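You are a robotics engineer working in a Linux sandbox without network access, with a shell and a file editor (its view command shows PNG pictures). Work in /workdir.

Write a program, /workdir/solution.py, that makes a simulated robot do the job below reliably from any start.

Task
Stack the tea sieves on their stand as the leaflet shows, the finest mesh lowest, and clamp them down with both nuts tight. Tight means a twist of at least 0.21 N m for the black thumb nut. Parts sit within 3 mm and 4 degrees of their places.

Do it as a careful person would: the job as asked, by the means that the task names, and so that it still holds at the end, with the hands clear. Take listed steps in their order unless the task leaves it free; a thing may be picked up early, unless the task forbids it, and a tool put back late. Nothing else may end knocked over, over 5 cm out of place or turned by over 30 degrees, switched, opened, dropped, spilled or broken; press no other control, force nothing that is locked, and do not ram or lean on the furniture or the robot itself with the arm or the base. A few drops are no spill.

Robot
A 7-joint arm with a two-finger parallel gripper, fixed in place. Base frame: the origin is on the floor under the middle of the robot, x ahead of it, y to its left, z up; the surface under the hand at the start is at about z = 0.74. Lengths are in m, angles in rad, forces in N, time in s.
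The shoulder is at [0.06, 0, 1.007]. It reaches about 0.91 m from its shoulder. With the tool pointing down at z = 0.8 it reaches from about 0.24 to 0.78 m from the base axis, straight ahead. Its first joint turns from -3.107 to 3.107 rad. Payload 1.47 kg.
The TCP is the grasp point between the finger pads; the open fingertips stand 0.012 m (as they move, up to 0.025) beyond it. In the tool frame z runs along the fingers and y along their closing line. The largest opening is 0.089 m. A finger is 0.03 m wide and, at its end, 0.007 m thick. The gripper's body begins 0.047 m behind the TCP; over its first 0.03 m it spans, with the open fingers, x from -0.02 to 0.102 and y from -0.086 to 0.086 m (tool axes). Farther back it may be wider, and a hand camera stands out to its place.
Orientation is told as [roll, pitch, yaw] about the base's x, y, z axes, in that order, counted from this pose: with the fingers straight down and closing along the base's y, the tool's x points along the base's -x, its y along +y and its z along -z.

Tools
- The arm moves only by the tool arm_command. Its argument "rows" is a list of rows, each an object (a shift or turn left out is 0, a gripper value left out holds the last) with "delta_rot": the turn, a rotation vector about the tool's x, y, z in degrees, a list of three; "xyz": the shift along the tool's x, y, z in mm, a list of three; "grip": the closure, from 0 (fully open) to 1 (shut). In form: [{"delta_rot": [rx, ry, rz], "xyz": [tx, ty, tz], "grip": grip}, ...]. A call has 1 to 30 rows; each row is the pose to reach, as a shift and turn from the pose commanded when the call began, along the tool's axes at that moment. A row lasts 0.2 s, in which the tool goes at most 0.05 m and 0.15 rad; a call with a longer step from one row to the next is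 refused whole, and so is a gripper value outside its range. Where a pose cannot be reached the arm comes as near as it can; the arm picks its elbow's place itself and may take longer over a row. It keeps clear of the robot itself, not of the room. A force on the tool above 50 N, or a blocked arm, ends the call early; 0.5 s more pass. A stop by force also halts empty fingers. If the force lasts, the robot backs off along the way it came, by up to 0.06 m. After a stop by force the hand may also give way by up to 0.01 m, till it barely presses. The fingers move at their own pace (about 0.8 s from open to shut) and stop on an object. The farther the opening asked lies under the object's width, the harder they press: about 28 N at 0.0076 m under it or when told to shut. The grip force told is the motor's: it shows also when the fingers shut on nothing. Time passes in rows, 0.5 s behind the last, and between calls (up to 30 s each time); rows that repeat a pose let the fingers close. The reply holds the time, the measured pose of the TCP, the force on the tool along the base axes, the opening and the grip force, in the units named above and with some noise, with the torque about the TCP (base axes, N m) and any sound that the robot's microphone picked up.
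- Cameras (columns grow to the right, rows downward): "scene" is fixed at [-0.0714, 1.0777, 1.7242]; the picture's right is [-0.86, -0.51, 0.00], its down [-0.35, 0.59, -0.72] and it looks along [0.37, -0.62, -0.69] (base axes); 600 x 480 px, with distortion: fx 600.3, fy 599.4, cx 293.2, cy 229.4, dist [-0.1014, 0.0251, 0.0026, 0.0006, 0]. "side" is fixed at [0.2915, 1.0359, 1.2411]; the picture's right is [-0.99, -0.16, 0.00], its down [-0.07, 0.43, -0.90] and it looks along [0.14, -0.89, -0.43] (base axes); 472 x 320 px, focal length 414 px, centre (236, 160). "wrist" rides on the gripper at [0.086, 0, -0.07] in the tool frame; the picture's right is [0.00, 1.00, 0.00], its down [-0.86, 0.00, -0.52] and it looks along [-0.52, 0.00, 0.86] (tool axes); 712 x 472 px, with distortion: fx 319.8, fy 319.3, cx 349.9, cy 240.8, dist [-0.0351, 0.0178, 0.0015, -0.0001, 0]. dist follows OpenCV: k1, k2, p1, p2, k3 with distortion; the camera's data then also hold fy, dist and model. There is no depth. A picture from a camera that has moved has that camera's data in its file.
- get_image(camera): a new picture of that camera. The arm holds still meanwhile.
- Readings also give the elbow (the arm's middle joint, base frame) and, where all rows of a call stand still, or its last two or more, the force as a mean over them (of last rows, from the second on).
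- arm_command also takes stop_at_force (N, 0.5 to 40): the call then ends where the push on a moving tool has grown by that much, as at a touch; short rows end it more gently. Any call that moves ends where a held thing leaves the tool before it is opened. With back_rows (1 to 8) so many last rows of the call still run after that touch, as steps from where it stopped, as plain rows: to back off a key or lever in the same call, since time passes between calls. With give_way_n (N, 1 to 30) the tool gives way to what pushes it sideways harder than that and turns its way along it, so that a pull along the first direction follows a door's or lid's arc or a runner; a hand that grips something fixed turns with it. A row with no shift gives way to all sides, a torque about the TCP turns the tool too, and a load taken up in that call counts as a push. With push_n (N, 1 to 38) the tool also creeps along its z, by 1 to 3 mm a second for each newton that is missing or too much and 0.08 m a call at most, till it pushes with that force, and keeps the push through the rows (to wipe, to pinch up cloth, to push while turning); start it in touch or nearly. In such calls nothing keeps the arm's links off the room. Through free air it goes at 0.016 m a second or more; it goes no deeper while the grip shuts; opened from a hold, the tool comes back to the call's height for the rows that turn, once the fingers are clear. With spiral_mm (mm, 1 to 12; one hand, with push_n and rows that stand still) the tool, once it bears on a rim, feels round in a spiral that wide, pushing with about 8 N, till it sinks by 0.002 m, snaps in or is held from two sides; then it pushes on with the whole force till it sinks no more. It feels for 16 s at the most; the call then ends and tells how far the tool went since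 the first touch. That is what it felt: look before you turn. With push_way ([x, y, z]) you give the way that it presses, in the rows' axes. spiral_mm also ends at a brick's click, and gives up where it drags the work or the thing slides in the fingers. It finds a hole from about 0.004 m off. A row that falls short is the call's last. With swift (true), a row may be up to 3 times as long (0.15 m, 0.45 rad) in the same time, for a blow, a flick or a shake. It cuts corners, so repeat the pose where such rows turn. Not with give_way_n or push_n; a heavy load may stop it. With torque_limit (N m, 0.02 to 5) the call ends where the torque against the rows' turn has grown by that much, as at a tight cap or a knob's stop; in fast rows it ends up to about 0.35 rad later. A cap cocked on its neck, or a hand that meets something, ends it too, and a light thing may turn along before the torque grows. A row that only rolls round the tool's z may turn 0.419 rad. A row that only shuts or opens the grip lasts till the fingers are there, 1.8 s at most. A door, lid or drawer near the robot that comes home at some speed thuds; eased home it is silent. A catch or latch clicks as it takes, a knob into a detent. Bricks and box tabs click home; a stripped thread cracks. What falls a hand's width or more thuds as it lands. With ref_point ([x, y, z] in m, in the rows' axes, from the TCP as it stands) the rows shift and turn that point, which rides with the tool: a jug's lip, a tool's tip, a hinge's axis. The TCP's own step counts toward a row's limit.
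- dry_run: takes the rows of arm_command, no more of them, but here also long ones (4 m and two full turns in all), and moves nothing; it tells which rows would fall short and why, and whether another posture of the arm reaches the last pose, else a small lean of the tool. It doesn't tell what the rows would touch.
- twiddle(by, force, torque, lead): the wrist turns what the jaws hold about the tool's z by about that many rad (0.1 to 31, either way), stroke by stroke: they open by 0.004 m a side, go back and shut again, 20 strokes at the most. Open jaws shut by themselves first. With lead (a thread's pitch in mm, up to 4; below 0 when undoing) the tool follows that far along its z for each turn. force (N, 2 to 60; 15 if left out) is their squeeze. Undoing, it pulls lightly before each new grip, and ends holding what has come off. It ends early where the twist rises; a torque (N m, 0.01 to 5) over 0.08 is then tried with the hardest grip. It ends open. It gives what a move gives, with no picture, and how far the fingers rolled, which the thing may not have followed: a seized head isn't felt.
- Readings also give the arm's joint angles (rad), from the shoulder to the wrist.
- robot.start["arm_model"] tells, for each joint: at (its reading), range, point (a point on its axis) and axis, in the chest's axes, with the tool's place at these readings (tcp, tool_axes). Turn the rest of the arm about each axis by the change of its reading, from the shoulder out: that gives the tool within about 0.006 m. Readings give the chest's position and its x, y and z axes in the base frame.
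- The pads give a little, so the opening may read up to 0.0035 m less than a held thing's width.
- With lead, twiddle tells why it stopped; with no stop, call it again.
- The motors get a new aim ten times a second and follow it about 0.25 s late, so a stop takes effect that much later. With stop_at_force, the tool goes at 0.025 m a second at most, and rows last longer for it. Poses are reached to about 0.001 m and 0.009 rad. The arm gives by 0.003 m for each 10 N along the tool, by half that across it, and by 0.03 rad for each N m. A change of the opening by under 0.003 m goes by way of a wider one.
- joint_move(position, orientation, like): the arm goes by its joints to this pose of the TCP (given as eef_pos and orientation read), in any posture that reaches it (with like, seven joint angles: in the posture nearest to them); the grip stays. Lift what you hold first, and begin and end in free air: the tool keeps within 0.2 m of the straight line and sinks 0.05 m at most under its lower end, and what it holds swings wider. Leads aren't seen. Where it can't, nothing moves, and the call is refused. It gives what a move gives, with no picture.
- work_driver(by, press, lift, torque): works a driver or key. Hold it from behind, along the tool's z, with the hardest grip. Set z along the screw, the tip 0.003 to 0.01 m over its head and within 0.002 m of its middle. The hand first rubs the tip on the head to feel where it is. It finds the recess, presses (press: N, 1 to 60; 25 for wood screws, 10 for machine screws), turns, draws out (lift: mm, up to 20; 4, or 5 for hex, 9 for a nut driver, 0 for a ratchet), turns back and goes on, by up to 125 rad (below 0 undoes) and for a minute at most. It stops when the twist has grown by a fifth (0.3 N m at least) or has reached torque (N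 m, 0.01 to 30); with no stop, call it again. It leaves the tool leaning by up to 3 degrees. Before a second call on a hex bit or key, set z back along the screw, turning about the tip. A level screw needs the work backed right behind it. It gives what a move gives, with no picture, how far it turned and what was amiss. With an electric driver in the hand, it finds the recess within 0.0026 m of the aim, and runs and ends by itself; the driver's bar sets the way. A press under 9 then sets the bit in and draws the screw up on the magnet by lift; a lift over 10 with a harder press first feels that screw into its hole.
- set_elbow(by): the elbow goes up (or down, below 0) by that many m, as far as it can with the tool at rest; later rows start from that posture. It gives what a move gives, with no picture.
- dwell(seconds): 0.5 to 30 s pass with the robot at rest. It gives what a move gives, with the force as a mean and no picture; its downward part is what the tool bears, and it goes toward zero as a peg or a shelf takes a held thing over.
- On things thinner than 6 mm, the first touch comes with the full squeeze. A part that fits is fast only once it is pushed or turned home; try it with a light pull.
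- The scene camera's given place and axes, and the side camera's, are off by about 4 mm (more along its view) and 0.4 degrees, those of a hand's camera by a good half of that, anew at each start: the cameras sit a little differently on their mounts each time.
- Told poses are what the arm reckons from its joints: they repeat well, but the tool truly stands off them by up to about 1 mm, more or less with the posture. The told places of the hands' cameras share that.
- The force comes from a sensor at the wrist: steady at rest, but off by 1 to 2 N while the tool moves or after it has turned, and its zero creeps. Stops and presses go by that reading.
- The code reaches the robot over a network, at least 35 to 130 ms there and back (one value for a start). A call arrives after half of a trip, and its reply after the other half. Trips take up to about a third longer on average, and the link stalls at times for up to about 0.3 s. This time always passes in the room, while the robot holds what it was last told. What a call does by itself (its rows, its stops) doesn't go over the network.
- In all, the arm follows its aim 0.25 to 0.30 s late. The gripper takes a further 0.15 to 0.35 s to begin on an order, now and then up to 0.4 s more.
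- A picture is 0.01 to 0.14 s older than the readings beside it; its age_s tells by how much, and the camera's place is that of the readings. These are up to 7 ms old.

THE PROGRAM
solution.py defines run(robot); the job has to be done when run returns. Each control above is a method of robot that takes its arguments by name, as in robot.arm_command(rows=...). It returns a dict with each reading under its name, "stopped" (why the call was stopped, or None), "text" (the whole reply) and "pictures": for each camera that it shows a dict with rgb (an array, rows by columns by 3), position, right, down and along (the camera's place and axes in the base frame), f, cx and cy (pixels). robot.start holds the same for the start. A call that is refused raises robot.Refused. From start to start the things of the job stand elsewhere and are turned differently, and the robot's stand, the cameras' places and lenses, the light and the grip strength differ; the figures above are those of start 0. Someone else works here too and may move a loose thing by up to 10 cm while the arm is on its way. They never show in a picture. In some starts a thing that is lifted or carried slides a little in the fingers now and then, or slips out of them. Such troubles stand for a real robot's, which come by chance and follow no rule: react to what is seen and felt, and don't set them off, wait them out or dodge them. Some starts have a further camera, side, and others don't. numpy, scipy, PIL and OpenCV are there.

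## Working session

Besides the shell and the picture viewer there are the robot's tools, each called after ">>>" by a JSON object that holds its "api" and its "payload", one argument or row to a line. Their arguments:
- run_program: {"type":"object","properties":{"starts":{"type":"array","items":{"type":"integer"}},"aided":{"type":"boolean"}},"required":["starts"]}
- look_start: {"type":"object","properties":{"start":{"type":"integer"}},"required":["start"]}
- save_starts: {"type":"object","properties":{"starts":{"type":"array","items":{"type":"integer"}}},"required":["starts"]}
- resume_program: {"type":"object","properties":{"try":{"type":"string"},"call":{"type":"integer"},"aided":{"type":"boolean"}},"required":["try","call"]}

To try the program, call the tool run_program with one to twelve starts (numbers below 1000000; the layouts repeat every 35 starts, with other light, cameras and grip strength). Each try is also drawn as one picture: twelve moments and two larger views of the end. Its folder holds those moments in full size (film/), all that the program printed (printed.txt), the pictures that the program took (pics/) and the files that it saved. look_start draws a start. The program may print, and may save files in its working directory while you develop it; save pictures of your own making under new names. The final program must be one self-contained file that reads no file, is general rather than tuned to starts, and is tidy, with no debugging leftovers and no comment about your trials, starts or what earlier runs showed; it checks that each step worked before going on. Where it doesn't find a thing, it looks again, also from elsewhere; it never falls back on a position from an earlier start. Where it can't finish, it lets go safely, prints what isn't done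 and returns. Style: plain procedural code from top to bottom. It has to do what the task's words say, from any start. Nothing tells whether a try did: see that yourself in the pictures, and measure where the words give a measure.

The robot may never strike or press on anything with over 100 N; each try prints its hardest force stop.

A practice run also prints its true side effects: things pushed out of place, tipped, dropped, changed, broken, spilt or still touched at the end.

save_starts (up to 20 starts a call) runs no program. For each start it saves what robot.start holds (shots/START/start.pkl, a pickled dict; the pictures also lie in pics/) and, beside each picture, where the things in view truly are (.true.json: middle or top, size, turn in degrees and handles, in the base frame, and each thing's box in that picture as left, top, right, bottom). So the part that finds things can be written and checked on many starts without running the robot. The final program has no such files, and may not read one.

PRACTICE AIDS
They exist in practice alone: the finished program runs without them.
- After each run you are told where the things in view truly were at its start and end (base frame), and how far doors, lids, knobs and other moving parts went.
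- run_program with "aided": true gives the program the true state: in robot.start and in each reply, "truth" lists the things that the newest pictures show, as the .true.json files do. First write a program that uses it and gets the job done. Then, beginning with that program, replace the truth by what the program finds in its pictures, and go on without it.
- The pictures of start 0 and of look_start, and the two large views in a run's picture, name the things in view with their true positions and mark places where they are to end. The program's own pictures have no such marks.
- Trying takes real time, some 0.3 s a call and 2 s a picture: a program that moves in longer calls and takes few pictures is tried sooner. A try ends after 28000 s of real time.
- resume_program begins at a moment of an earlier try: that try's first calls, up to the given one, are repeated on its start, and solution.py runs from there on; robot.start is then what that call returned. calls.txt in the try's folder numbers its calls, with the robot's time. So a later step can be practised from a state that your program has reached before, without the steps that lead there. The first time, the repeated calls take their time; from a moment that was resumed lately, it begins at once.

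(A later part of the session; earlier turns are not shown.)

```bash
cd /workdir; cat src/g_job.py
```

```text
# ---------------------------------------------------------------- looking round

def look_down(robot, place):
    """A picture from a camera at this place that looks almost straight down, with the fingers shut."""
    axes = pitched(azimuth(place) + np.pi / 2, -0.38)
    rise(robot)
    if state["reply"]["gripper_width"] > 0.003:
        grip(robot, 0.0)
    swing(robot, place - axes @ CAMERA, axes)
    return look(robot)


def calibrate(robot):
    """Find how the camera sits on its mount, from where the open fingers show in its picture."""
    for attempt in range(5):
        rise(robot)
        grip(robot, OPENING)
        view = look(robot)
        place, axes = view["tool"]
        fingers = fit([dict(view, seen=np.ones_like(view["seen"]))], dict(kind="fingers", place=place, axes=axes),
                      np.array([0.0025, 0.002, 0.0035, 0, 0, 0]) * (1 + 0.25 * attempt))
        if fingers["share"] > 0.78:
            state["mount"] = (place - fingers["place"]) @ axes
            return True
        at = np.append(on_arc(azimuth(place), 0.45 + 0.03 * attempt, TRAVEL), 1.2 * attempt - 2.4)
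        swing(robot, at[:3], attitude(at))
    return False


def survey(robot, radius, first):
    """Look along the table both ways, to its ends, and note the stand, the parts and whatever else is there."""
    views = [look_down(robot, on_arc(first, radius, TABLE + 0.45))]
    for way in (1, -1):
        turn, view = first, views[0]
        while abs(turn + way * 0.4) < 2.0:
            colours, seen = sample(view, np.array([on_arc(turn + way * 0.3, r, TABLE) for r in np.linspace(0.35, 0.8, 20)]))
            if np.sum(is_table(colours) & seen) < 2:
                break
            turn += way * 0.4
            view = look_down(robot, on_arc(turn, radius, TABLE + 0.45))
            views.append(view)
    stand = find_stand(views, SHOULDER + (0.1, 0, 0), 0.8)
    if stand and ("stand" not in state or apart(stand["place"], state["stand"]["place"]) > 0.004):
        take_stand(stand)
    if "stand" in state:
        remember(find_parts(views, state["stand"]["place"], 0.6))
        map_room(views)
    return stand is not None


def take_stand(stand):
    """Note the stand's pose, keeping its two rods' names."""
    yaw = yaw_of(stand["axes"])
    if "stand" in state and stand["axes"][:, 0] @ state["stand"]["axes"][:, 0] < 0:
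        yaw += np.pi
    state["stand"] = dict(stand, axes=level(yaw), place=np.array([*stand["place"][:2], TABLE + ROD_TOP]))


def gauge_stand(robot):
    """Measure the stand closely, from two opposite sides just over its rods."""
    for attempt in range(3):
        stand, views = state["stand"], []
        first = min(yaw_of(stand["axes"]) + np.array([-0.7, 0.7, np.pi - 0.7, np.pi + 0.7]),
                    key=lambda heading: abs(station(stand["place"], heading)[3] - np.pi / 2))
        for heading in (first, first + np.pi):
            at = station(stand["place"] + UP * 0.052 - 0.03 * level(heading)[:, 0], heading)
            if views:
                follow(robot, between([here(), at]), settle=True)
            else:
                visit(robot, at, 0.0)
            views.append(look(robot))
        stand = fit(views, fit(views, stand, (0.004, 0.004, 0, 0, 0, 0.03)), (0.001, 0.001, 0.001, 0.004, 0.004, 0.005))
        if stand["share"] > (0.4 if "bar" in state["done"] else 0.5):
            take_stand(stand)
            state["gauged"] = True
            return True
        stand = find_stand(views, stand["place"], 0.25)
        if stand:
            take_stand(stand)
        else:
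            survey(robot, 0.55, azimuth(state["stand"]["place"]))
    return False


def track_stand(view):
    """Follow small shifts of the stand in a picture from over the stack. False if it isn't there."""
    stand = fit([view], state["stand"], (0.002, 0.002, 0.001, 0.004, 0.004, 0.015))
    if stand["share"] > 0.65:
        take_stand(dict(stand, place=stand["place"] + stand["axes"][:, 2] * (state["stack"] + HEIGHT["pan"] - ROD_TOP)))
    return stand["share"] > 0.3


def remember(things):
    state["parts"] = things + [old for old in state["parts"] if all(apart(old["place"], t["place"]) > 0.03 for t in things)]


def forget(thing):
    state["parts"] = [old for old in state["parts"] if old is not thing]


def recall(part):
    return next((thing for thing in state["parts"] if part_of(thing["kind"]) == part), None)


def on_stack(view, kind):
    """The part, if the picture shows it lying on top of the stack."""
    thing = dict(kind=kind, place=seat_of(kind), axes=state["stand"]["axes"])
    for spread in (1, 2.5):
        found = fit([view], thing, np.array([0.002, 0.002, 0.003, 0.04 * (kind != "bar"), 0.04, 0.02 * (kind == "bar")]) * spread)
        if found["share"] > 0.6 and found["place"][2] > thing["place"][2] - 0.008:
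            if kind not in CUPS or cup_name([view], found) == kind:
                return found
    return None


def is_seated(view, thing, play):
    """True if a part on the stack lies level, all the way down and in the middle. The bar has its rods for that."""
    seat = seat_of(thing["kind"])
    flat = fit([view], dict(thing, axes=level(yaw_of(thing["axes"]))), (0.001, 0.001, 0.002, 0, 0, 0))
    centred = thing["kind"] == "bar" or apart(flat["place"], seat) < play
    return centred and flat["place"][2] - seat[2] < 0.002 and flat["share"] > 0.5


def search(robot, part):
    """Look for a part: where it was last seen, among the cups that may be misnamed, and then all over the table."""
    names = [thing["kind"] for thing in state["parts"]] + state["done"]
    spots = [state.pop("last seen")] if "last seen" in state else []
    spots += [t["place"] for t in state["parts"] if part in CUPS and t["kind"] in CUPS and names.count(t["kind"]) > 1]
    for spot in spots:
        radius = np.clip(apart(spot, SHOULDER), 0.36, 0.6)
        view = look_down(robot, on_arc(azimuth(spot) + 0.05 / radius, radius, TABLE + 0.42))
        remember(find_parts([view], spot, 0.35))
        if recall(part):
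            return recall(part)
    for radius, turn in ((0.55, 0.2), (0.42, 0.0)):
        survey(robot, radius, azimuth(state["stand"]["place"]) + turn)
        if recall(part):
            return recall(part)
    return None


def recognise(view, thing):
    """A part as a close picture shows it now, or None."""
    part = part_of(thing["kind"])
    if is_on_stack(thing):
        return on_stack(view, part)
    found = refine(view, thing)
    if found["share"] > 0.7 and (part not in CUPS or cup_name([view], found) == part):
        return found
    near = find_parts([view], thing["place"], 0.18)
    remember([other for other in near if part_of(other["kind"]) != part])
    return min((t for t in near if part_of(t["kind"]) == part), key=lambda t: apart(t["place"], thing["place"]), default=None)


# ---------------------------------------------------------------- picking, carrying and placing

def holding(kind):
    return abs(state["reply"]["gripper_width"] - HOLD[kind][2]) < (0.0025 if kind in CUPS else 0.005)


def pick_up(robot, part, rod):
    """Find a part and take hold of it. Gives the plan for it, or None."""
    for attempt in range(8):
        thing = recall(part) or search(robot, part)
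        if not thing:
            return None
        kind, plan = thing["kind"], make_plan(thing, rod)
        forget(thing)
        if not plan:
            continue
        arrived = visit(robot, hover_of(plan["grasp"]), HOLD[kind][1])
        found = recognise(look(robot), thing)
        if not found:
            state["last seen"] = thing["place"]
            continue
        remember([found])
        grasp = grasp_of(found, azimuth(plan["grasp"]) - plan["grasp"][3], plan["pinch"])
        if not arrived or found["kind"] != kind or length_of(grasp - plan["grasp"]) > (0.07 if part == "nut" else 0.025):
            continue
        axes = attitude(grasp)
        if follow(robot, [(grasp[:3] - 0.026 * axes[:, 2], axes)]):
            follow(robot, [(grasp[:3], axes)], step=0.004, stop_at_force=6)
        if np.linalg.norm(state["place"] - grasp[:3]) < 0.004:
            grip(robot, 0.0)
            if holding(kind):
                forget(found)
                return dict(plan, grasp=grasp)
            grip(robot, HOLD[kind][1])
    return None


def in_hand(view, held):
    """The held part's pose in the tool's axes, as the picture shows it. One that has toppled is left as it was grasped."""
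    kind, (place, axes) = held["kind"], view["tool"]
    if kind != part_of(kind):
        return held
    spread = {"bar": (0.002, 0.0005, 0.004, 0.005, 0.05, 0.01),
              "nut": (0.0015, 0.0005, 0.0015, 0, 0.03, 0)}.get(kind, (0.002, 0.0005, 0.004, 0.03, 0.06, 0))
    thing = fit([view], dict(held, place=place + axes @ held["place"], axes=axes @ held["axes"]), spread)
    if thing["share"] < (0.7 if kind == "nut" else 0.55):
        return dict(held, shown=False)
    return dict(thing, place=(thing["place"] - place) @ axes, axes=axes.T @ thing["axes"], shown=True)


def has_slid(held):
    """True if a part hangs too askew or too low in the fingers to be carried on, or a bar or nut doesn't show in them."""
    pinch = held["axes"][:, 2] @ held["place"] / held["axes"][2, 2]
    if held["kind"] in ("bar", "nut") and not held["shown"]:
        return True
    return tilt_of(held["axes"]) > 0.12 or pinch > HOLD[held["kind"]][0] + 0.008


def set_down(robot, held):
    lowest = (state["place"] + underside(held) @ state["axes"].T)[:, 2].min()
    touch(robot, lowest - TABLE + 0.003, 5, 0.003)


def take_back(robot, plan):
    """Go back along the carry to the nearest free spot, and set the held part on the table there."""
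    held, maps, end = plan["held"], heights(None), plan["end"]
    if state["place"][2] > end[2] + 0.01 and apart(state["place"], end) > 0.01:
        high = raised(end, state["place"][2] - end[2])
        follow(robot, between([here(), high, end]), step=GENTLE)
    nearest = apart(plan["route"], state["place"]).argmin()
    way = between([here(), *plan["route"][:nearest + 1][::-1]])
    for count, (place, axes) in enumerate([(state["place"], state["axes"])] + way):
        spots = place + np.vstack([underside(held), HAND[:4]]) @ axes.T
        if maps[0][cells(spots)].max() == 0 and not state["off table"][cells(spots.mean(0))]:
            break
    follow(robot, way[:count], step=GENTLE)
    set_down(robot, held)


def tip_over(robot, heading):
    """Give the held part a quarter turn, with the camera's side going up, and set it down."""
    place, axes = state["place"], pitched(heading, -1.33)
    if follow(robot, [(place, axes), (np.array([*place[:2], TABLE + 0.042]), axes)], step=GENTLE, settle=True):
        touch(robot, 0.0185, 10, 0.002)


def roll_over(robot, heading):
    """Turn over the bar that the hand has set down feet up: stand it on one end, then lay it down the other way."""
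    ahead, pads, reach, first, last = level(heading)[:, 0], np.array([0.009, 0, 0.0205]), 0.138, 0.44, -1.36

    def pose(spot, height, pitch):
        return np.array([*spot[:2], TABLE + height]) - pitched(heading, pitch) @ pads, pitched(heading, pitch)

    pinch = state["place"] + (reach - BAR[0]) * ahead
    grip(robot, 0.036)
    follow(robot, [(state["place"] + UP * 0.04, state["axes"]), pose(pinch, 0.0365, first)])
    touch(robot, 0.03, 5, 0.003)
    grip(robot, 0.0)
    swing_up = [pose(pinch, 0.0185 + reach * math.sin(min(first - pitch, np.pi / 2)), pitch) for pitch in np.linspace(first, last, 16)]
    if not (holding("bar") and follow(robot, swing_up, settle=True) and holding("bar")):
        return
    touch(robot, 0.03, 4, 0.002)
    leans = np.linspace(first - last - np.pi / 2, np.pi / 2, 14)
    foot = state["place"] + state["axes"] @ pads + reach * math.sin(leans[0]) * ahead
    tops = np.maximum(reach * np.cos(leans) + 0.004 * np.sin(leans), (reach - 0.036) * np.cos(leans) + 0.024 * np.sin(leans))
    follow(robot, [pose(foot - reach * math.sin(lean) * ahead, top, pitch)
                   for lean, top, pitch in zip(leans, tops, np.linspace(last, 0, 14))][1:], settle=True)


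def turn_over(robot, plan):
    """Set a part down on the open table, turning it toward upright if its pinch allows that."""
    kind, heading = plan["kind"], plan["heading"]
    if plan["pinch"] not in PINCHES[kind]:
        set_down(robot, plan["held"])
    elif kind == "bar upside down":
        set_down(robot, plan["held"])
        roll_over(robot, heading)
    else:
        tip_over(robot, heading)


def carry(robot, plan):
    """Carry a part low over the table, and raise it beside the stand. True if it is then held over its seat."""
    kind, end = plan["kind"], plan["end"]
    if plan["route"] is None:
        return shift(robot, UP * 0.012, settle=True) and holding(kind)
    moved = follow(robot, between([plan["grasp"], raised(plan["grasp"], LIFT), *plan["route"][1:]]), step=GENTLE, settle=True)
    if not holding(kind):
        return False
    plan["held"] = in_hand(look(robot), plan["held"])
    if not moved or has_slid(plan["held"]):
        take_back(robot, plan)
        return False
    if plan["over"] is None:
        turn_over(robot, plan)
        return False
    over = raised(plan["over"], max(0.0, underside(plan["held"])[:, 2].max() - HOLD[kind][0] - HEIGHT[kind]))
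    return follow(robot, between([end, raised(end, over[2] - end[2]), over]), settle=True) and holding(kind)


NUDGES = [np.zeros(3)] * 2 + [0.0017 * level(k * 2.4)[:, 0] for k in range(5)]


def centre(robot, spot, goal):
    """Shift the tool level till a spot that rides with it is in line with the goal."""
    for attempt in range(4):
        place, axes = measured_pose()
        error = (goal - place - axes @ spot) * (1, 1, 0)
        if np.linalg.norm(error) < 0.00045:
            return
        shift(robot, 0.7 * error, settle=True)


def lower_in(robot, plan):
    """Lower a held part onto its seat. If it catches, lift it a little and aim again; if that fails, take it back."""
    kind, catch = plan["kind"], catch_of(plan["kind"])
    for nudge in NUDGES:
        view = look(robot)
        if not track_stand(view) and plan["route"] is not None:
            break
        plan["held"] = held = in_hand(view, plan["held"])
        axes = level(plan["heading"]) @ held["axes"].T
        seat = seat_of(kind) + nudge - axes @ held["place"]
        if follow(robot, [(seat + UP * (catch + 0.01), axes), (seat + UP * (catch + 0.003), axes)]):
            touch(robot, catch + 0.0045, 5, 0.0015)
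        if holding(kind) and state["place"][2] - seat[2] < 0.6 * min(catch, 0.01):
            follow(robot, [(seat + UP * 0.0008, axes)], settle=True)
            centre(robot, held["place"], seat_of(kind))
            return
        shift(robot, UP * (seat[2] + catch + 0.01 - state["place"][2]), settle=True)
        if not holding(kind):
            return
    state["gauged"] = False
    if plan["route"] is None:
        touch(robot, 0.012, 4, 0.0015)
    else:
        take_back(robot, plan)


def let_go(robot, plan):
    """Open the fingers and draw them out."""
    state["last seen"] = state["place"] + state["axes"] @ plan["held"]["place"]
    grip(robot, 0.018 if plan["kind"] in CUPS else HOLD[plan["kind"]][1])
    shift(robot, UP * 0.05, settle=True)


def check_seat(robot, kind, play):
    """True if the part sits on the stack as it should. If it lies there askew, it is remembered."""
    for turn in (0.0, 0.7, -0.7):
        if turn:
            heading = azimuth(state["stand"]["place"]) + turn
            visit(robot, station(state["stand"]["place"] + UP * 0.052 - 0.03 * level(heading)[:, 0], heading), 0.0)
        view = look(robot)
        track_stand(view)
        thing = on_stack(view, kind)
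        if thing and is_seated(view, thing, play):
            return True
        if thing:
            remember([thing])
            break
    return False


def stack(robot, part):
    """Put one part in its place on the stand."""
    for attempt in range(15):
        plan = (state["gauged"] or gauge_stand(robot)) and pick_up(robot, part, 0)
        if not plan:
            return False
        if carry(robot, plan):
            lower_in(robot, plan)
        let_go(robot, plan)
        play = min(0.0016 + 0.0003 * attempt, 0.0025)
        if apart(state["last seen"], state["stand"]["place"]) < 0.1 and check_seat(robot, part, play):
            state["stack"] = min(SEATED_TOP[part], SEATED_TOP["red"] + SPIGOT)
            del state["last seen"]
            return True
        print(f"The {part} isn't in its place yet; trying again.")
    return False


# ---------------------------------------------------------------- the nuts

def twist(robot, angle, about=np.zeros(3), **options):
    """Roll the tool about its own axis, or about a line beside it; above 0 tightens. False if something stopped it."""
    turns = np.linspace(0, angle, math.ceil(abs(angle) / 0.41) + 1)[1:]
    rows = [dict(delta_rot=[0, 0, math.degrees(turn)], xyz=(1000 * (about - level(turn) @ about)).tolist()) for turn in turns]
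    axes = state["axes"] @ level(angle)
    return note(robot.arm_command(rows=rows, **options), (state["place"] + (state["axes"] - axes) @ about, axes))


def aim_nut(robot, plan):
    """From one picture of both: the top of the rod, and the mouth of the held nut in the tool's axes."""
    view, top = look(robot), seat_of("nut", plan["rod"]) - UP * HEIGHT["nut"]
    plan["held"] = held = in_hand(view, plan["held"])
    rod = fit([view], dict(kind="rod", place=top, axes=level(0)), (0.001, 0.001, 0, 0, 0, 0))
    if rod["share"] > 0.65 and apart(rod["place"], top) < 0.0035:
        top = rod["place"]
    return top, held["place"] - HEIGHT["nut"] * held["axes"][:, 2]


def start_nut(robot, plan):
    """Set the held nut on its rod and turn it on till it holds against a light pull. Gives the rod's place, or None."""
    hover, axes = state["place"], level(plan["heading"]) @ FLIP
    for nudge in NUDGES[:5]:
        top, mouth = aim_nut(robot, plan)
        follow(robot, [(top + nudge + UP * 0.0035 - axes @ mouth, axes)], settle=True)
        centre(robot, mouth, top + nudge)
        if not touch(robot, 0.009, 4, 0.0012) or not holding("nut"):
            break
        first = measured_pose()
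        twist(robot, FIRST_TURN, mouth, push_n=5)
        last = measured_pose()
        state["place"] = np.array([*state["place"][:2], last[0][2]])
        touch(robot, -0.006, 5, 0.001)
        if not holding("nut"):
            break
        if state["reply"]["eef_pos"][2] < last[0][2] + 0.0013:
            return np.mean([place + turned @ (mouth * (1, 1, 0)) for place, turned in (first, last)], 0)
        shift(robot, UP * (hover[2] - state["place"][2]))
        twist(robot, -FIRST_TURN, mouth)
    return None


def over_nut(rod, turned):
    """Where the TCP belongs to hold a nut that has been turned this far."""
    return np.array([*state["nuts"][rod][:2], TABLE + SEATED_TOP["nut"] + HOLD["nut"][0] - 0.001 - LEAD * turned / (2 * np.pi)])


def run_down(robot, rod):
    """Turn a started nut down its rod, in long strokes, till it is just clear of the bar."""
    turned, flat = FIRST_TURN, np.pi / 3
    for stroke in range(10):
        grip(robot, HOLD["nut"][1])
        twist(robot, -flat * ((here()[3] + SPIN_LIMIT + 0.1) // flat))
        follow(robot, [(over_nut(rod, turned), level(yaw_of(state["axes"])) @ FLIP)])
        grip(robot, 0.0)
        if not holding("nut"):
            return False
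        spin = here()[3]
        twist(robot, min(SPIN_LIMIT - spin, FREE_RUN + 0.2 - turned), torque_limit=0.2)
        turned += here()[3] - spin
        if turned > FREE_RUN - 1:
            return True
    return False


def screw_on(robot, rod):
    """Put a nut on a rod and run it down."""
    state["gauged"] = False
    for attempt in range(15):
        plan = (state["gauged"] or gauge_stand(robot)) and pick_up(robot, "nut", rod)
        if not plan:
            return False
        if carry(robot, plan):
            place = start_nut(robot, plan)
            if place is not None:
                state["nuts"][rod] = place
                done = run_down(robot, rod)
                let_go(robot, plan)
                del state["last seen"]
                return done
            state["gauged"] = False
            if holding("nut"):
                shift(robot, UP * 0.012)
                take_back(robot, plan)
        let_go(robot, plan)
        print("The nut isn't on its rod yet; trying again.")
    return False


def reach_nut(robot, rod):
    """Bring the open fingers down around a nut that has been run down."""
    at = np.append(over_nut(rod, FREE_RUN + 4), -0.8)
    over = raised(at, 0.045)
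    follow(robot, between([here(), raised(here(), over[2] - state["place"][2]), over])
           + [(at[:3] + UP * 0.018, level(azimuth(at) - at[3]) @ FLIP)], opening=HOLD["nut"][1])
    return not touch(robot, 0.018, 6, 0.004)


def stands_firm(robot):
    """Turn a nut on with the hardest grip. True if it stops, so that the fingers ride over its lobes."""
    grip(robot, 0.0)
    widths = []
    for step in range(7):
        twist(robot, 0.2)
        widths.append(state["reply"]["gripper_width"])
    grip(robot, HOLD["nut"][1])
    twist(robot, -1.4)
    return max(widths - np.minimum.accumulate(widths)) > 0.002


def tighten(robot):
    """Tighten the nuts in turn, a step at a time. True if both then stand firm."""
    for torque, turn in TWISTS:
        for rod in (1, -1):
            if reach_nut(robot, rod):
                note(robot.twiddle(by=turn, torque=torque, lead=LEAD * 1000))
    return all([reach_nut(robot, rod) and any(stands_firm(robot) for stroke in range(5)) for rod in (1, -1)])


# ---------------------------------------------------------------- the job

def assemble(robot):
    """Do the steps in their order, as far as they work, and note each one that is done."""
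    if not calibrate(robot):
        return
    if not survey(robot, 0.55, azimuth(state["place"])) and not survey(robot, 0.42, 0.2):
        return
    for part in CUPS + ["lid", "bar"]:
        state["gauged"] &= part != "bar"
        if not stack(robot, part):
            return
        state["done"].append(part)
    for rod, step in ((-1, "first nut"), (1, "second nut")):
        if not screw_on(robot, rod):
            return
        state["done"].append(step)
    for attempt in range(3):
        if tighten(robot):
            state["done"].append("tightening")
            return
        if gauge_stand(robot):
            state["nuts"] = {rod: seat_of("nut", rod) for rod in (-1, 1)}


def run(robot):
    state.clear()
    state.update(mount=np.zeros(3), parts=[], done=[], nuts={}, stack=RING_TOP, gauged=False)
    note(robot.start)
    try:
        assemble(robot)
    except robot.Refused as refusal:
        print("The robot refused a call:", refusal)
        if state["reply"]["gripper_width"] > 0.002 and state["reply"]["grip_force"] > 5:
            touch(robot, state["place"][2] - TABLE - 0.025, 5, 0.004)
            grip(robot, state["reply"]["gripper_width"] + 0.015)
    rise(robot)
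    left = [step for step in STEPS if step not in state["done"]]
    print("Not done: " + ", ".join(left) if left else "The sieves are stacked and clamped.")
```

```bash
cd /workdir; cat src/c_see.py src/d_fit.py
```

```text
# ---------------------------------------------------------------- pictures

def table_colour(rgb):
    """The table's colour in a picture: the commonest greyish green, however warm or cold the light is."""
    pixels = cv2.resize(rgb, None, fx=0.125, fy=0.125, interpolation=cv2.INTER_AREA).reshape(-1, 3) + 1
    tints = pixels / pixels[:, 1:2]
    greenish = (np.abs(tints.prod(1) - TABLE_RGB.prod()) < 0.1) & (np.abs(tints - TABLE_RGB).max(1) < 0.25) & (pixels[:, 1] > 60)
    tint = state.get("tint", np.median(tints[greenish], axis=0) if greenish.mean() > 0.04 else TABLE_RGB)
    for width in (0.1, 0.07, 0.05, 0.04):
        near = (np.linalg.norm(tints - tint, axis=1) < width) & (pixels[:, 1] > 40)
        if near.mean() < 0.04:
            return tint * np.median(pixels[:, 1])
        tint = np.median(tints[near], axis=0)
    if near.mean() > 0.2:
        state["tint"] = tint
    return tint * np.median(pixels[near, 1])


def make_view(picture, opening):
    """A picture with its colours set against the table's, its camera's true place, and a mask of all but the hand."""
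    rgb = picture["rgb"].astype(np.float32)
    axes = Rotation.from_matrix(np.column_stack([picture["right"], picture["down"], picture["along"]])).as_matrix()
    tool_axes = axes @ CAMERA_AXES.T
    gap = opening / 2
    finger = np.array([(0.09 + 8.5 * gap, 0.06), (0.17 + 11 * gap, 0.19), (0.23 + 14 * gap, 0.36), (0.38 + 12 * gap, 0.47),
                       (0.70 + 5 * gap, 0.76), (7 * gap - 0.03, 0.76), (7 * gap - 0.03, 0.06)])
    seen = np.ones(rgb.shape[:2], np.uint8)
    for side in (-1, 1):
        cv2.fillPoly(seen, [np.int32(finger * (side, 1) * picture["f"] + (picture["cx"], picture["cy"]))], 0)
    return dict(picture, img=(rgb * TABLE_RGB / table_colour(rgb)).astype(np.float32), axes=axes, seen=seen,
                position=picture["position"] + tool_axes @ state["mount"],
                tool=(picture["position"] - tool_axes @ CAMERA, tool_axes))


def look(robot):
    return make_view(robot.get_image(camera="wrist")["pictures"]["wrist"], state["reply"]["gripper_width"])


def project(view, points):
    q = (points - view["position"]) @ view["axes"]
    depth = np.maximum(q[..., 2], 0.01)
    x, y = np.clip(q[..., 0] / depth, -3, 3), np.clip(q[..., 1] / depth, -3, 3)
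    k1, k2, p1, p2, k3 = view.get("dist", (0,) * 5)
    r2 = x * x + y * y
    gain = 1 + r2 * (k1 + r2 * (k2 + r2 * k3))
    u = view["f"] * (x * gain + 2 * p1 * x * y + p2 * (r2 + 2 * x * x)) + view["cx"]
    v = view.get("fy", view["f"]) * (y * gain + p1 * (r2 + 2 * y * y) + 2 * p2 * x * y) + view["cy"]
    return np.stack([u, v], -1)


def sample(view, points):
    """The colours at these points of the room, and whether each is in view."""
    uv = project(view, points).astype(np.float32).reshape(-1, points.shape[-2], 2)
    colours = cv2.remap(view["img"], uv, None, cv2.INTER_LINEAR, borderMode=cv2.BORDER_REPLICATE)
    seen = cv2.remap(view["seen"], uv, None, cv2.INTER_NEAREST)
    return colours.reshape(points.shape), seen.reshape(points.shape[:-1]) > 0


def grid(centre, half, step, z):
    xs, ys = (np.arange(c - half, c + half, step) for c in centre[:2])
    return np.stack(np.meshgrid(xs, ys, [z], indexing="ij"), -1)[:, :, 0]


def mosaic(views, points):
    """The level plane through these points as seen from above, each spot from the nearest camera."""
    image = np.zeros(points.shape, np.float32)
    best = np.full(points.shape[:2], np.inf)
    for view in views:
        colours, seen = sample(view, points)
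        distance = np.where(seen, ((points - view["position"]) ** 2).sum(-1), np.inf)
        image[distance < best] = colours[distance < best]
        best = np.minimum(best, distance)
    return image, np.isfinite(best)


def tint_gap(colours, rgb):
    """How far the hue of these colours lies from the given one."""
    tints = colours / (colours.mean(-1, keepdims=True) + 1e-3)
    return np.linalg.norm(tints - np.float32(rgb) / np.mean(rgb), axis=-1)


def is_table(colours):
    gap = tint_gap(colours, TABLE_RGB)
    return (gap < 0.13) & (gap < tint_gap(colours, (1, 1, 1))) & (colours[..., 1] > 0.3)


def is_grey(colours):
    gap = tint_gap(colours, (1, 1, 1))
    return (gap < 0.16) & (gap < tint_gap(colours, TABLE_RGB))


def is_blue(colours):
    return (colours[..., 2] > 1.15 * colours[..., 1]) & (colours[..., 2] > 1.35 * colours[..., 0])


# ---------------------------------------------------------------- outlines fitted to pictures

BRIGHT, BLUISH, UNGREEN = np.float32([[0.5, 0.2, 0.3], [-0.6, -1.0, 1.6], [1.6, -2.4, 1.0]])
GREEN, BRASS = np.float32([[-0.6, 2.0, -0.3], [1.0, 0.0, -0.5]])


def circle(radius, z, count=72, at=(0.0, 0.0), lobes=0.0):
    """Points of a level outline, counter-clockwise, and the way that it runs at each."""
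    angles = (np.arange(count) + 0.5) * 2 * np.pi / count
    radii = radius - lobes * np.cos(6 * angles)
    points = np.column_stack([at[0] + radii * np.cos(angles), at[1] + radii * np.sin(angles), np.full(count, z)])
    return points, unit(np.roll(points, -1, 0) - np.roll(points, 1, 0))


def rectangle(half, z, spacing=0.005):
    corners = np.array([(x * half[0], y * half[1], z) for x, y in ((1, -1), (1, 1), (-1, 1), (-1, -1))])
    points, ways = [], []
    for a, b in zip(corners, np.roll(corners, -1, 0)):
        count = max(10, int(np.linalg.norm(b - a) / spacing))
        points.append(a + (b - a) * np.linspace(0.12, 0.88, count)[:, None])
        ways.append(np.tile(unit(b - a), (count, 1)))
    return np.vstack(points), np.vstack(ways)


def box(low, high):
    return np.stack(np.meshgrid(*zip(low, high)), -1).reshape(8, 3)


def silhouette(outline, foot, eye):
    """A prism's outline as the eye sees it: its top edge at the back, its foot at the front."""
    points, ways = outline
    points[((eye - points) * np.cross(ways, UP)).sum(1) > 0, 2] = foot
    return points, ways


def contour(bodies, eye, count=60):
    """The outline that convex bodies, each given by its corners, show together."""
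    right = unit(np.cross((0.0, 1.0, 0.0), eye))
    frame = np.column_stack([right, unit(np.cross(eye, right)), -unit(eye)])
    sights = [(body - eye) @ frame for body in bodies]
    hulls = [ConvexHull(sight[:, :2] / sight[:, 2:]) for sight in sights]
    points, ways = [], []
    for body, hull in zip(bodies, hulls):
        ring = np.append(hull.vertices, hull.vertices[0])
        run = np.append(0, np.cumsum(np.linalg.norm(np.diff(hull.points[ring], axis=0), axis=1)))
        stops = (np.arange(count) + 0.5) * run[-1] / count
        flat, spots = (np.column_stack([np.interp(stops, run, c) for c in corners[ring].T]) for corners in (hull.points, body))
        free = np.all([(flat @ other.equations[:, :2].T + other.equations[:, 2]).max(1) > -1e-9 for other in hulls], 0)
        points.append(spots[free])
        ways.append(unit(np.diff(body[ring], axis=0))[np.searchsorted(run, stops) - 1][free])
    return np.vstack(points), np.vstack(ways)


def nut_bodies(kind):
    """A nut's knob and boss as it lies. On its side, the boss points along -x."""
    knob = np.vstack([circle(radius, z, 36, lobes=0.0009)[0] for radius, z in
                      ((0.0132, 0.0), (0.0146, -0.002), (0.0146, -0.009), (0.0122, -0.012))])
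    boss = np.vstack([circle(0.0098, z, 24)[0] for z in (-0.011, -0.021)])
    if kind in LYING_NUTS:
        slant = Rotation.from_euler("y", -0.4 * ("aslant" in kind))
        return [slant.apply(body[:, [2, 0, 1]] + (0.006, 0.0, 0.0)) - UP * 0.0135 for body in (knob, boss)]
    return [knob, boss] if kind == "nut" else [body @ FLIP - UP * HEIGHT["nut"] for body in (knob, boss)]


def past_stack(outline, eye):
    """The part of an outline on the stand that the stack doesn't hide."""
    points, ways = outline
    rays = points[:, None] + (eye - points)[:, None] * np.linspace(0, 1, 60)[:, None]
    hidden = ((apart(rays, np.zeros(2)) < RIM + 0.003) & (rays[..., 2] < state["stack"] - ROD_TOP - 0.004)).any(1)
    if "bar" in state["done"]:
        hidden |= (np.abs(rays) < (0.084, 0.016, 0.022)).all(-1).any(1)
    return points[~hidden], ways[~hidden]


def rod_tip(eye):
    """What shows of a rod over the bar: the near half of its bright end, the dark chamfer there, and its sides."""
    (end, ways), (chamfer, _) = circle(0.0029, 0.0, 40), circle(0.0035, -0.0005, 40)
    near, side = unit(end) @ unit(eye * (1, 1, 0)) > -0.35, ROD_RADIUS * unit(np.cross(eye, UP))
    return [(BRIGHT, 1, (end[near], ways[near])), (-BRIGHT, 0, (chamfer[near], ways[near]))] + [
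        (BRIGHT, -1, (way * side - UP * np.linspace(0.001, 0.004, 5)[:, None], np.tile(-way * UP, (5, 1)))) for way in (-1, 1)]


def outlines(kind, eye):
    """What shows of a thing, in its own axes: (colour weights, 1 brighter within / -1 darker / 0 a line, outline)."""
    if kind == "pan":
        return [(BRIGHT, 1, circle(RIM + 0.0004, 0.0))]
    if kind in CUPS:
        return [(BRIGHT, 0, circle(RIM - 0.0002, 0.0))]
    if kind == "lid":
        return [(BRIGHT, 1, silhouette(circle(RIM + 0.0005, -LID_RIM), -LID_RIM - 0.002, eye)),
                (BRIGHT, -1, silhouette(circle(0.0098, -0.001, 36), -0.011, eye))]
    if kind == "nut upside down":
        return [(GREEN, -1, contour(nut_bodies(kind)[:1], eye, 36)), (BRASS, 1, circle(0.01, 0.0, 24)),
                (BRASS, -1, circle(0.0046, 0.0, 12))]
    if part_of(kind) == "nut":
        return [(GREEN, -1, contour(nut_bodies(kind), eye))]
    if kind == "bar on its side":
        feet = [contour([box((x - 0.004, 0.005, -0.022), (x + 0.004, 0.023, 0.0))], eye, 72) for x in (-FOOT, FOOT)]
        return [(BRIGHT, 1, rectangle((BAR[0], BAR_THICKNESS / 2), 0.0))] + [
            (GREEN, -1, (points[points[:, 1] > 0.013], ways[points[:, 1] > 0.013])) for points, ways in feet]
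    if kind == "bar upside down":
        return outlines("bar", eye) + [
            (BRIGHT, -1, contour([box((x - 0.004, -BAR[1], 0.0), (x + 0.004, BAR[1], 0.018))], eye, 36)) for x in (-FOOT, FOOT)]
    if kind == "bar":
        return [(BRIGHT, 1, rectangle(BAR, 0.0))] + [(BRIGHT, -1, circle(0.0048, 0.0, 12, (x, 0.0))) for x in (-ROD, ROD)]
    if kind == "rod":
        return rod_tip(eye)
    if kind == "fingers":
        return [(BRIGHT, -1, (np.linspace(a, b, 8) * (1, side, 1), np.tile(unit(b - a) * (side, 1, side), (8, 1))))
                for a, b in FINGER_EDGES for side in (-1, 1)]
    found = [(BLUISH, 1, past_stack(silhouette(rectangle(PLATE, PLATE_TOP - ROD_TOP, 0.008), -ROD_TOP, eye), eye))]
    for rod in {-1, 1} - set(state["nuts"]):
        top = np.array([rod * ROD, 0, 0])
        found.append((BRIGHT, 1, circle(ROD_RADIUS - 0.0009, 0.0, 16, top)))
        if "bar" in state["done"]:
            points, ways = rectangle(BAR, SEATED_TOP["bar"] - ROD_TOP, 0.003)
            end = rod * points[:, 0] > RIM + 0.005
            found.append((UNGREEN, 1, (points[end], ways[end])))
            continue
        for side in (-1, 1):
            points = top + side * ROD_RADIUS * unit(np.cross(eye - top, UP)) - UP * np.linspace(0.002, 0.014, 8)[:, None]
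            found.append((UNGREEN, 1, (points, np.tile(-side * UP, (8, 1)))))
    return [entry for entry in found if len(entry[2][0])]


def shifted(place, axes, change):
    return place + axes @ change[:3], axes @ Rotation.from_rotvec(change[3:]).as_matrix()


def scan(view, kind, place, axes, spread, reach):
    """How plainly an outline shows at each step across it, and by how many steps each unknown moves it."""
    eye = (view["position"] - place) @ axes
    steps = np.arange(-reach - 15, reach + 16)
    nudged = [shifted(place, axes, change) for change in np.diag(spread) * 0.01]
    answers, slopes = [], []
    for weights, sign, (points, ways) in outlines(kind, eye):
        uv = project(view, place + points @ axes.T)
        along = unit(project(view, place + (points + 1e-4 * ways) @ axes.T) - uv)
        across = along[:, ::-1] * (-1, 1)
        size = np.maximum(0.3, 0.0002 * view["f"] / np.linalg.norm(points - eye, axis=1))[:, None]
        line = uv[:, None] + (across * size)[:, None] * steps[:, None]
        profile = sum(cv2.remap(view["img"], (line + (k * along * size)[:, None]).astype(np.float32), None,
                                cv2.INTER_LINEAR, borderMode=cv2.BORDER_REPLICATE) @ weights for k in (-4, 0, 4)) / 3
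        if sign:
            answer = -sign * 7.5 * ndimage.gaussian_filter1d(profile, 3, order=1)
        else:
            answer = -50 * ndimage.gaussian_filter1d(profile, 5, order=2)
        slope = np.column_stack([((project(view, a + points @ b.T) - uv) * across / size).sum(1) / 0.01 for a, b in nudged])
        seen = cv2.remap(view["seen"], uv[None].astype(np.float32), None, cv2.INTER_NEAREST)[0] > 0
        answers.append(answer[seen, 15:-15])
        slopes.append(slope[seen])
    return np.vstack(answers), np.vstack(slopes)


def fit(views, thing, spread):
    """Move a thing till its outline lies on the pictures. spread tells how far it may be off, along and about its axes.

    share then tells how much of the outline was found. It is low too if the edges found all run one way.
    """
    spread, total = np.array(spread, float), np.zeros(6)
    for reach in (70, 25, 12, 10):
        pose = shifted(thing["place"], thing["axes"], total * spread)
        answer, slope = map(np.vstack, zip(*[scan(view, thing["kind"], *pose, spread, reach) for view in views]))
        rows = np.arange(len(answer))
        if len(rows) < 20:
            return dict(thing, share=0.0)
        if reach > 20:
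            plain = ndimage.gaussian_filter1d(np.tanh(np.maximum(answer, 0) / 0.3), reach / 20)
            plain[:, [0, -1]] = 0
            tries = np.random.default_rng(0).normal(size=(3000, 6)) * (spread > 0) * reach / 70
            tries *= np.linspace(0, 1, len(tries))[:, None] ** 0.3
            at = np.clip(np.rint(tries @ slope.T).astype(int) + reach, 0, 2 * reach)
            total += tries[plain[rows, at].mean(1).argmax()]
            continue
        top = answer[:, 1:-1].argmax(1) + 1
        before, peak, after = (answer[rows, top + k] for k in (-1, 0, 1))
        good = (peak > 0.08) & (peak >= before) & (peak >= after)
        offset = top - reach + np.clip(0.5 * (before - after) / np.minimum(before - 2 * peak + after, -1e-9), -1, 1)
        step = np.zeros(6)
        for width in (6, 4, 3, 2, 2, 2):
            weight = good / (1 + ((offset - slope @ step) / width) ** 2)
            step = np.linalg.solve(slope.T @ (slope * weight[:, None]) + 10 * np.eye(6),
                                   slope.T @ (offset * weight) - 10 * total)
        total += step
    place, axes = shifted(thing["place"], thing["axes"], total * spread)
    found, telling = good & (np.abs(offset - slope @ step) < 3.5), unit(slope[:, :2] / spread[:2]) ** 2
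    return dict(thing, place=place, axes=axes, share=min(found.mean(), *(2 * found @ telling / (telling.sum(0) + 3))))
```

```bash
cd /workdir; cat src/e_find.py src/f_plan.py
```

```text
# ---------------------------------------------------------------- finding things

def band(inner, outer, step, half=(0.0, 0.0), yaw=0.0):
    """A stencil of the spots that lie between two distances from a point, or from a turned rectangle."""
    count = int((np.hypot(*half) + outer) / step) + 1
    spots = np.stack(np.meshgrid(*[np.arange(-count, count + 1) * step] * 2, indexing="ij"), -1)
    beyond = np.abs(spots @ level(yaw)[:2, :2]) - half
    distance = np.linalg.norm(np.maximum(beyond, 0), axis=-1) + np.minimum(beyond.max(-1), 0)
    stencil = ((distance >= inner) & (distance <= outer)).astype(np.float32)
    return stencil / stencil.sum()


def mean_over(image, stencil):
    return cv2.filter2D(image.astype(np.float32), -1, stencil, borderType=cv2.BORDER_CONSTANT)


def peaks(score, least, apart):
    found = np.argwhere((score > least) & (score == ndimage.maximum_filter(score, apart)))
    return sorted(map(tuple, found), key=lambda at: -score[at])


def oblongs(inside, outside, half, step, least):
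    """Where a rectangle of one colour lies on another: the best spots with their turns."""
    yaws = np.arange(0, np.pi, np.pi / 30)
    scores = np.array([mean_over(inside, band(-1, -0.001, step, half, yaw))
                       + mean_over(outside, band(0.003, 0.012, step, half, yaw)) for yaw in yaws])
    return [(at, yaws[scores[:, at[0], at[1]].argmax()]) for at in peaks(scores.max(0), least, 41)]


def nearest_view(views, place, radius):
    """The picture that shows a thing best."""
    around = place + circle(radius, 0.0, 24)[0]
    return max(views, key=lambda view: sample(view, around)[1].mean() - np.linalg.norm(view["position"] - place))


def cup_name(views, thing):
    """Which sieve a cup is, by the colour of its inner wall where the pictures show most of it."""
    points = np.vstack([circle(RIM - 0.001, z)[0] for z in (-0.009, -0.013, -0.017)])
    colours, widths = [], []
    for view in views:
        sight = points - (view["position"] - thing["place"]) @ thing["axes"]
        colour, seen = sample(view, thing["place"] + points @ thing["axes"].T)
        colours.append(colour)
        widths.append(seen * (sight * points)[:, :2].sum(1) / (sight ** 2).sum(1))
    colours = np.vstack(colours)[np.argsort(-np.concatenate(widths))[:70]]
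    colour = np.median(colours[np.argsort(-tint_gap(colours, (1, 1, 1)))[:30]], axis=0)
    if tint_gap(colour, (1, 1, 1)) < 0.26:
        return "pan" if np.percentile(colours.mean(1), 25) > 0.5 else "black"
    return min(WALL_RGB, key=lambda name: tint_gap(colour, WALL_RGB[name]))


def refine(view, thing, off=0.005):
    """Fit a thing that lies flat on the table, whichever way up, or else one that leans on something."""
    part = part_of(thing["kind"])
    turn = {"bar": 0.08, "nut": 0.4}.get(part, 0)
    lies = [(part, 0.0)]
    if turn:
        sides = np.arange(0, 2 * np.pi, np.pi if part == "bar" else np.pi / 4)
        lies = [(part + " upside down", 0.0)] + lies
        lies += [(kind, yaw) for kind in (LYING_NUTS if part == "nut" else ["bar on its side"]) for yaw in sides]
    sight, flats = thing["place"] - view["position"], []
    for kind, yaw in lies:
        place = thing["place"] + sight * (TABLE + HEIGHT[kind] - thing["place"][2]) / sight[2]
        flats.append(fit([view], dict(kind=kind, place=place, axes=level(yaw_of(thing["axes"]) + yaw)), (off, off, 0, 0, 0, turn)))
        if flats[-1]["share"] > (0.9 if kind == "nut" else 0.75) and not kind.endswith("side"):
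            return flats[-1]
    flat = max(flats, key=lambda found: found["share"])
    if flat["share"] > 0.75 or part == "nut":
        return flat
    leaning = fit([view], thing, (off, off, 0.006, 0.12, 0.12, turn))
    return leaning if leaning["share"] > flat["share"] + 0.15 else flat


def find_parts(views, centre, half, step=0.002):
    """All loose parts that these pictures show around a spot, the plainest first."""
    points = grid(centre, half, step, TABLE + 0.025)
    image, seen = mosaic(views, points)
    soft = cv2.GaussianBlur(image, (0, 0), 0.7)
    table, grey, light = is_table(soft) & seen, is_grey(soft) & seen, soft @ BRIGHT
    steel = grey & (light > 0.85)
    nutty = (grey & ~steel) | (seen & (tint_gap(soft, BRASS_RGB) < 0.25))

    line = np.clip((light - cv2.GaussianBlur(light, (0, 0), 2.5)) * 5, 0, 1) * seen
    around = mean_over(table, band(0.056, 0.066, step))
    cups = mean_over(seen & ~table, band(0.044, 0.051, step)) + around + mean_over(line, band(0.049, 0.0525, step))
    knobs = mean_over(light, band(0, 0.007, step)) / (mean_over(light, band(0.016, 0.03, step)) + 0.01)
    lids = (mean_over(steel, band(0.016, 0.042, step)) + around / 2 - knobs / 2) * (knobs < 0.6)
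    nuts = mean_over(nutty, band(0, 0.013, step)) + mean_over(table, band(0.021, 0.03, step))
    guesses = [("lid", at, 0.0) for at in peaks(lids * (around > 0.2), 0.8, 31)]
    guesses += [("black", at, 0.0) for at in peaks(cups * (around > 0.3), 1.4, 31)]
    guesses += [("bar", at, yaw) for half, least in ((BAR, 1.3), ((BAR[0], BAR_THICKNESS / 2), 1.65))
                for at, yaw in oblongs(steel, table, half, step, least)]
    guesses += [("nut", at, 0.0) for at in peaks(nuts, 1.45, 13)]

    found = []
    for kind, at, yaw in guesses:
        if apart(points[at], SHOULDER) > 0.85 or apart(points[at], state["stand"]["place"]) < 0.05:
            continue
        if any(apart(points[at], t["place"]) < 0.025 for t in found):
            continue
        view = nearest_view(views, points[at], 0.02 if kind == "nut" else 0.06)
        thing = refine(view, dict(kind=kind, place=points[at], axes=level(yaw)))
        if kind in CUPS:
            thing = refine(view, dict(thing, kind=cup_name(views, thing)))
        if thing["share"] > (0.66 if thing["kind"].endswith("side") else 0.56) and all(apart(thing["place"], t["place"]) > 0.025 for t in found):
            found.append(thing)
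    return sorted(found, key=lambda thing: -thing["share"])


def find_stand(views, centre, half, step=0.004):
    """The stand, by its blue plate. Its place lies midway between the tops of its rods."""
    points = grid(centre, half, step, TABLE + PLATE_TOP)
    image, seen = mosaic(views, points)
    blue, table = is_blue(image) & seen, is_table(image) & seen
    for at, yaw in oblongs(2.0 * blue + 0.7 * (seen & ~blue & ~table), table, PLATE, step, 1.6)[:3]:
        stand = dict(kind="stand", place=points[at] + UP * (ROD_TOP - PLATE_TOP), axes=level(yaw))
        stand = fit([nearest_view(views, points[at], 0.08)], stand, (0.006, 0.006, 0, 0, 0, 0.08))
        if stand["share"] > 0.45:
            return stand
    return None


# ---------------------------------------------------------------- planning

MAP_STEP = 0.005
MAP = grid((0.3, 0.0), 0.9, MAP_STEP, TABLE)


def cells(points):
    index = np.clip(np.rint((points[..., :2] - MAP[0, 0, :2]) / MAP_STEP).astype(int), 0, len(MAP) - 1)
    return index[..., 0], index[..., 1]


def widen(image, by):
    size = 2 * round(by / MAP_STEP) + 1
    return cv2.dilate(image.astype(np.float32), cv2.getStructuringElement(cv2.MORPH_ELLIPSE, (size, size)))


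def footprint(thing):
    part = part_of(thing["kind"])
    if part in ("bar", "stand"):
        local = np.abs((MAP - thing["place"]) @ level(yaw_of(thing["axes"])))
        return (local[..., :2] < (BAR if part == "bar" else PLATE)).all(-1)
    return apart(MAP, thing["place"]) < (0.016 if part == "nut" else RIM)


def hull(points):
    corners = cv2.convexHull(np.int32((points[:, 1::-1] - MAP[0, 0, 1::-1]) / MAP_STEP))
    return cv2.fillConvexPoly(np.zeros(MAP.shape[:2], np.uint8), corners, 1) > 0


def map_room(views):
    """Note where the table is, and what stands on it that isn't part of the job."""
    table, floor = np.zeros((2, *MAP.shape[:2]), bool)
    for view in views:
        colours, seen = sample(view, MAP)
        table |= seen & is_table(colours)
        floor |= seen & (colours[..., 0] > 1.15 * colours[..., 1])
    patches = ndimage.label(ndimage.binary_opening(table, iterations=2))[0]
    top = MAP[patches == 1 + np.bincount(patches.ravel())[1:].argmax()]
    known = widen(np.any([footprint(thing) for thing in [state["stand"], *state["parts"]]], 0), 0.005) > 0
    other = hull(np.vstack([top, SHOULDER + 3 * (top - SHOULDER)])) & ~table & ~floor & ~known
    state["room"] = EASEL_TOP * ndimage.binary_opening(other, iterations=4) + 0.5 * (apart(MAP, np.zeros(2)) < 0.14)
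    state["off table"] = widen(~hull(top), 0.04) > 0


def heights(without):
    """How high everything stands, leaving out one thing: with a narrow margin around it, and with a wide one."""
    stand = state["stand"]
    layers = [state["room"], footprint(stand) * PLATE_TOP, (apart(MAP, stand["place"]) < RIM + 0.002) * state["stack"]]
    layers += [(apart(MAP, seat_of("nut", rod)) < (0.016 if "bar" in state["done"] else 0.006)) * ROD_TOP for rod in (-1, 1)]
    layers += [footprint(thing) * (thing["place"][2] - TABLE) for thing in state["parts"] if thing is not without]
    return [widen(np.max(layers, 0), margin) for margin in (0.01, 0.035)]


def underside(held):
    """Points on the underside of a held part, in the tool's axes."""
    part, depth = part_of(held["kind"]), -HEIGHT[held["kind"]]
    if part == "bar":
        points = np.linspace((-BAR[0], 0, depth), (BAR[0], 0, depth), 8)
    else:
        points = circle(0.01 if part == "nut" else RIM, depth, 14)[0]
    return held["place"] + points @ held["axes"].T


def hazard(stations, points, maps):
    """What it costs to be at these stations with these points of the tool: 100 or more where it can't be."""
    spots = stations[..., None, :3] + points @ np.swapaxes(attitude(stations), -1, -2)
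    at = cells(spots)
    hit, near = (spots[..., 2] - TABLE < height[at] for height in maps)
    barred = hit.any(-1) | (apart(stations, np.zeros(2)) < 0.25) | (np.abs(stations[..., 3]) > SPIN_LIMIT)
    return 100 * barred + 100 * hit.mean(-1) + 1.5 * near.any(-1) + 10 * near.mean(-1)


def seat_of(kind, rod=0):
    """Where the middle of a part's top belongs; for a nut, where it starts on its rod."""
    stand = state["stand"]
    return np.array([*(stand["place"] + rod * ROD * stand["axes"][:, 0])[:2], TABLE + SEATED_TOP[kind]])


def catch_of(kind):
    """How far over its seat a part may stop if it misses."""
    return ROD_TOP + BAR_THICKNESS - SEATED_TOP["bar"] if kind == "bar" else SPIGOT


def is_on_stack(thing):
    return part_of(thing["kind"]) != "nut" and apart(thing["place"], state["stand"]["place"]) < 0.025


def as_held(kind, pinch):
    """A part in the tool's axes."""
    axes = FLIP @ level(-pinch[2])
    return dict(kind=kind, place=-axes @ (*pinch[:2], HOLD[kind][0]), axes=axes)


def grasp_of(thing, heading, pinch):
    """The station for a grasp, at the heading nearest to the given one that suits the thing."""
    count = SYMMETRY.get(thing["kind"])
    if count:
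        heading += wrap(count * (yaw_of(thing["axes"]) + pinch[2] - heading)) / count
    across, depth = level(heading - pinch[2]) @ (*pinch[:2], 0), HOLD[thing["kind"]][0] + 0.009
    pads = thing["place"] + across - UP * (across @ thing["axes"][:, 2] + 0.009)
    at = station(pads + UP * depth, heading)
    at[:3] = pads - attitude(at)[:, 2] * depth
    return at


def hover_of(grasp):
    return raised(grasp, 0.06) - np.append(0.02 * attitude(grasp)[:, 0], 0)


def ways_to_seat(held, rod, maps):
    """The ways to bring a part over its seat, each by a low station beside the stand where its carry ends."""
    kind, offset, stand = held["kind"], held["place"], state["stand"]
    seat = seat_of(kind, rod) + UP * (catch_of(kind) + 0.016 + offset[2])
    ways = []
    for heading in [azimuth(seat) + 1.6] if kind == "nut" else yaw_of(stand["axes"]) + np.array([0, np.pi]):
        across = offset[1] * level(heading)[:, 1]
        over = station(seat + across, heading)
        for out in [unit(across)] if kind in CUPS else [stand["axes"][:, 1], -stand["axes"][:, 1]]:
            end = station(np.array([*(seat + out * STAGE)[:2], TABLE + HEIGHT[kind] + LIFT + offset[2]]), heading)
            cost = 0.1 * hazard(end, np.vstack([HAND, underside(held)]), maps) + 10 * (abs(over[3]) > SPIN_LIMIT)
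            cost += 20 * (lean_at(raised(end, over[2] - end[2])) + lean_at(over))
            ways.append(dict(heading=heading, end=end, over=over, cost=cost))
    return ways


def ways_to_open_table(held, maps):
    """The ways to bring a part to where the hand has room to lie down sideways and turn it over."""
    room = np.array([(x, y, 0) for x in np.arange(-0.38, 0.26, 0.02) for y in np.arange(-0.14, 0.15, 0.02)])
    middle = apart(room, np.zeros(2)) < 0.13
    ways = []
    for turn in np.arange(-2.0, 2.0, 0.1):
        for radius, spin in [(radius, spin) for radius in (0.44, 0.5, 0.56) for spin in (-np.pi / 2, np.pi / 2)]:
            end = np.append(on_arc(turn, radius, TABLE + HEIGHT[held["kind"]] + LIFT + held["place"][2]), spin)
            at = cells(end[:3] + room @ level(turn - spin).T)
            hit, near = (height[at] > np.where(middle, 0, 0.03) for height in maps)
            cost = 5 * hit.any() + 50 * hit.mean() + 5 * near.mean() + 20 * state["off table"][at][middle].mean()
            ways.append(dict(heading=turn - spin, end=end, over=None, cost=cost + 3 * abs(radius - 0.5)))
    return ways


def length_of(steps):
    return np.linalg.norm(steps * (1, 1, 1, 0.12), axis=-1)


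def best_route(start, end, points, maps):
    """The cheapest low way between two stations that bends twice at most, and its cost."""
    random = np.random.default_rng(0)
    best = np.linspace(start, end, 4)
    for scatter in (0.2, 0.08, 0.03):
        routes = np.tile(best, (150, 1, 1))
        routes[:, 1:3] += (random.normal(size=(150, 2, 4)) + random.normal(size=(150, 1, 4))) * (1, 1, 0, 5) \
            * np.linspace(0, scatter, 150)[:, None, None]
        legs = np.diff(routes, axis=1)
        stations = routes[:, :3, None] + legs[:, :, None] * np.linspace(0.1, 1, 10)[:, None]
        below = stations[..., None, :3] + points[len(HAND):] @ np.swapaxes(attitude(stations), -1, -2)
        rate = 1 + hazard(stations, points, maps) + 5 * lean_at(stations)
        rate += (3 * (maps[0][cells(below)] > 0) + 2 * state["off table"][cells(below)]).mean(-1)
        costs = (rate.mean(-1) * length_of(legs)).sum(-1)
        best = routes[costs.argmin()]
    return best, costs.min()


def best_plan(thing, pinches, rod, to_seat):
    """The grasp and the way to carry a part that keep farthest from everything. None if there is no room."""
    kind, maps, count = thing["kind"], heights(thing), SYMMETRY.get(thing["kind"], 24)
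    options = []
    for pinch in pinches:
        held = as_held(kind, pinch)
        ways = ways_to_seat(held, rod, maps) if to_seat else ways_to_open_table(held, maps)
        for heading in yaw_of(state["stand"]["axes"]) + np.arange(count) * 2 * np.pi / count:
            grasp = grasp_of(thing, heading, pinch)
            cost = 0.1 * (hazard(grasp, HAND, maps) + hazard(hover_of(grasp), HAND, maps))
            cost += lean_at(grasp) * (3 + 10 * abs(math.cos(grasp[3]))) - 30 * (grasp[2] - thing["place"][2] - HOLD[kind][0])
            options += [dict(way, kind=kind, rod=rod, pinch=pinch, held=held, grasp=grasp, route=None, cost=cost + way["cost"])
                        for way in ways]
    if is_on_stack(thing):
        return min((plan for plan in options if to_seat and plan["cost"] < 10),
                   key=lambda plan: plan["cost"] + 20 * length_of(plan["over"] - plan["grasp"]), default=None)
    plans = []
    for plan in sorted(options, key=lambda plan: plan["cost"] + length_of(plan["end"] - plan["grasp"]))[:40]:
        hope = plan["cost"] + 1.5 * length_of(plan["end"] - plan["grasp"]) + 0.2
        if len(plans) >= 4 and min(other["cost"] for other in plans) < hope:
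            break
        route, cost = best_route(raised(plan["grasp"], LIFT), plan["end"], np.vstack([HAND, underside(plan["held"])]), maps)
        plans.append(dict(plan, route=route, cost=plan["cost"] + cost))
    return min((plan for plan in plans if plan["cost"] < 9), key=lambda plan: plan["cost"], default=None)


def make_plan(thing, rod):
    """An upright part goes to its seat. One that has toppled, or is hard to get at, goes to the open table first."""
    kind = thing["kind"]
    return (best_plan(thing, PINCHES[kind], rod, kind == part_of(kind))
            or best_plan(thing, SPARE_PINCHES.get(kind, []), rod, False))
```

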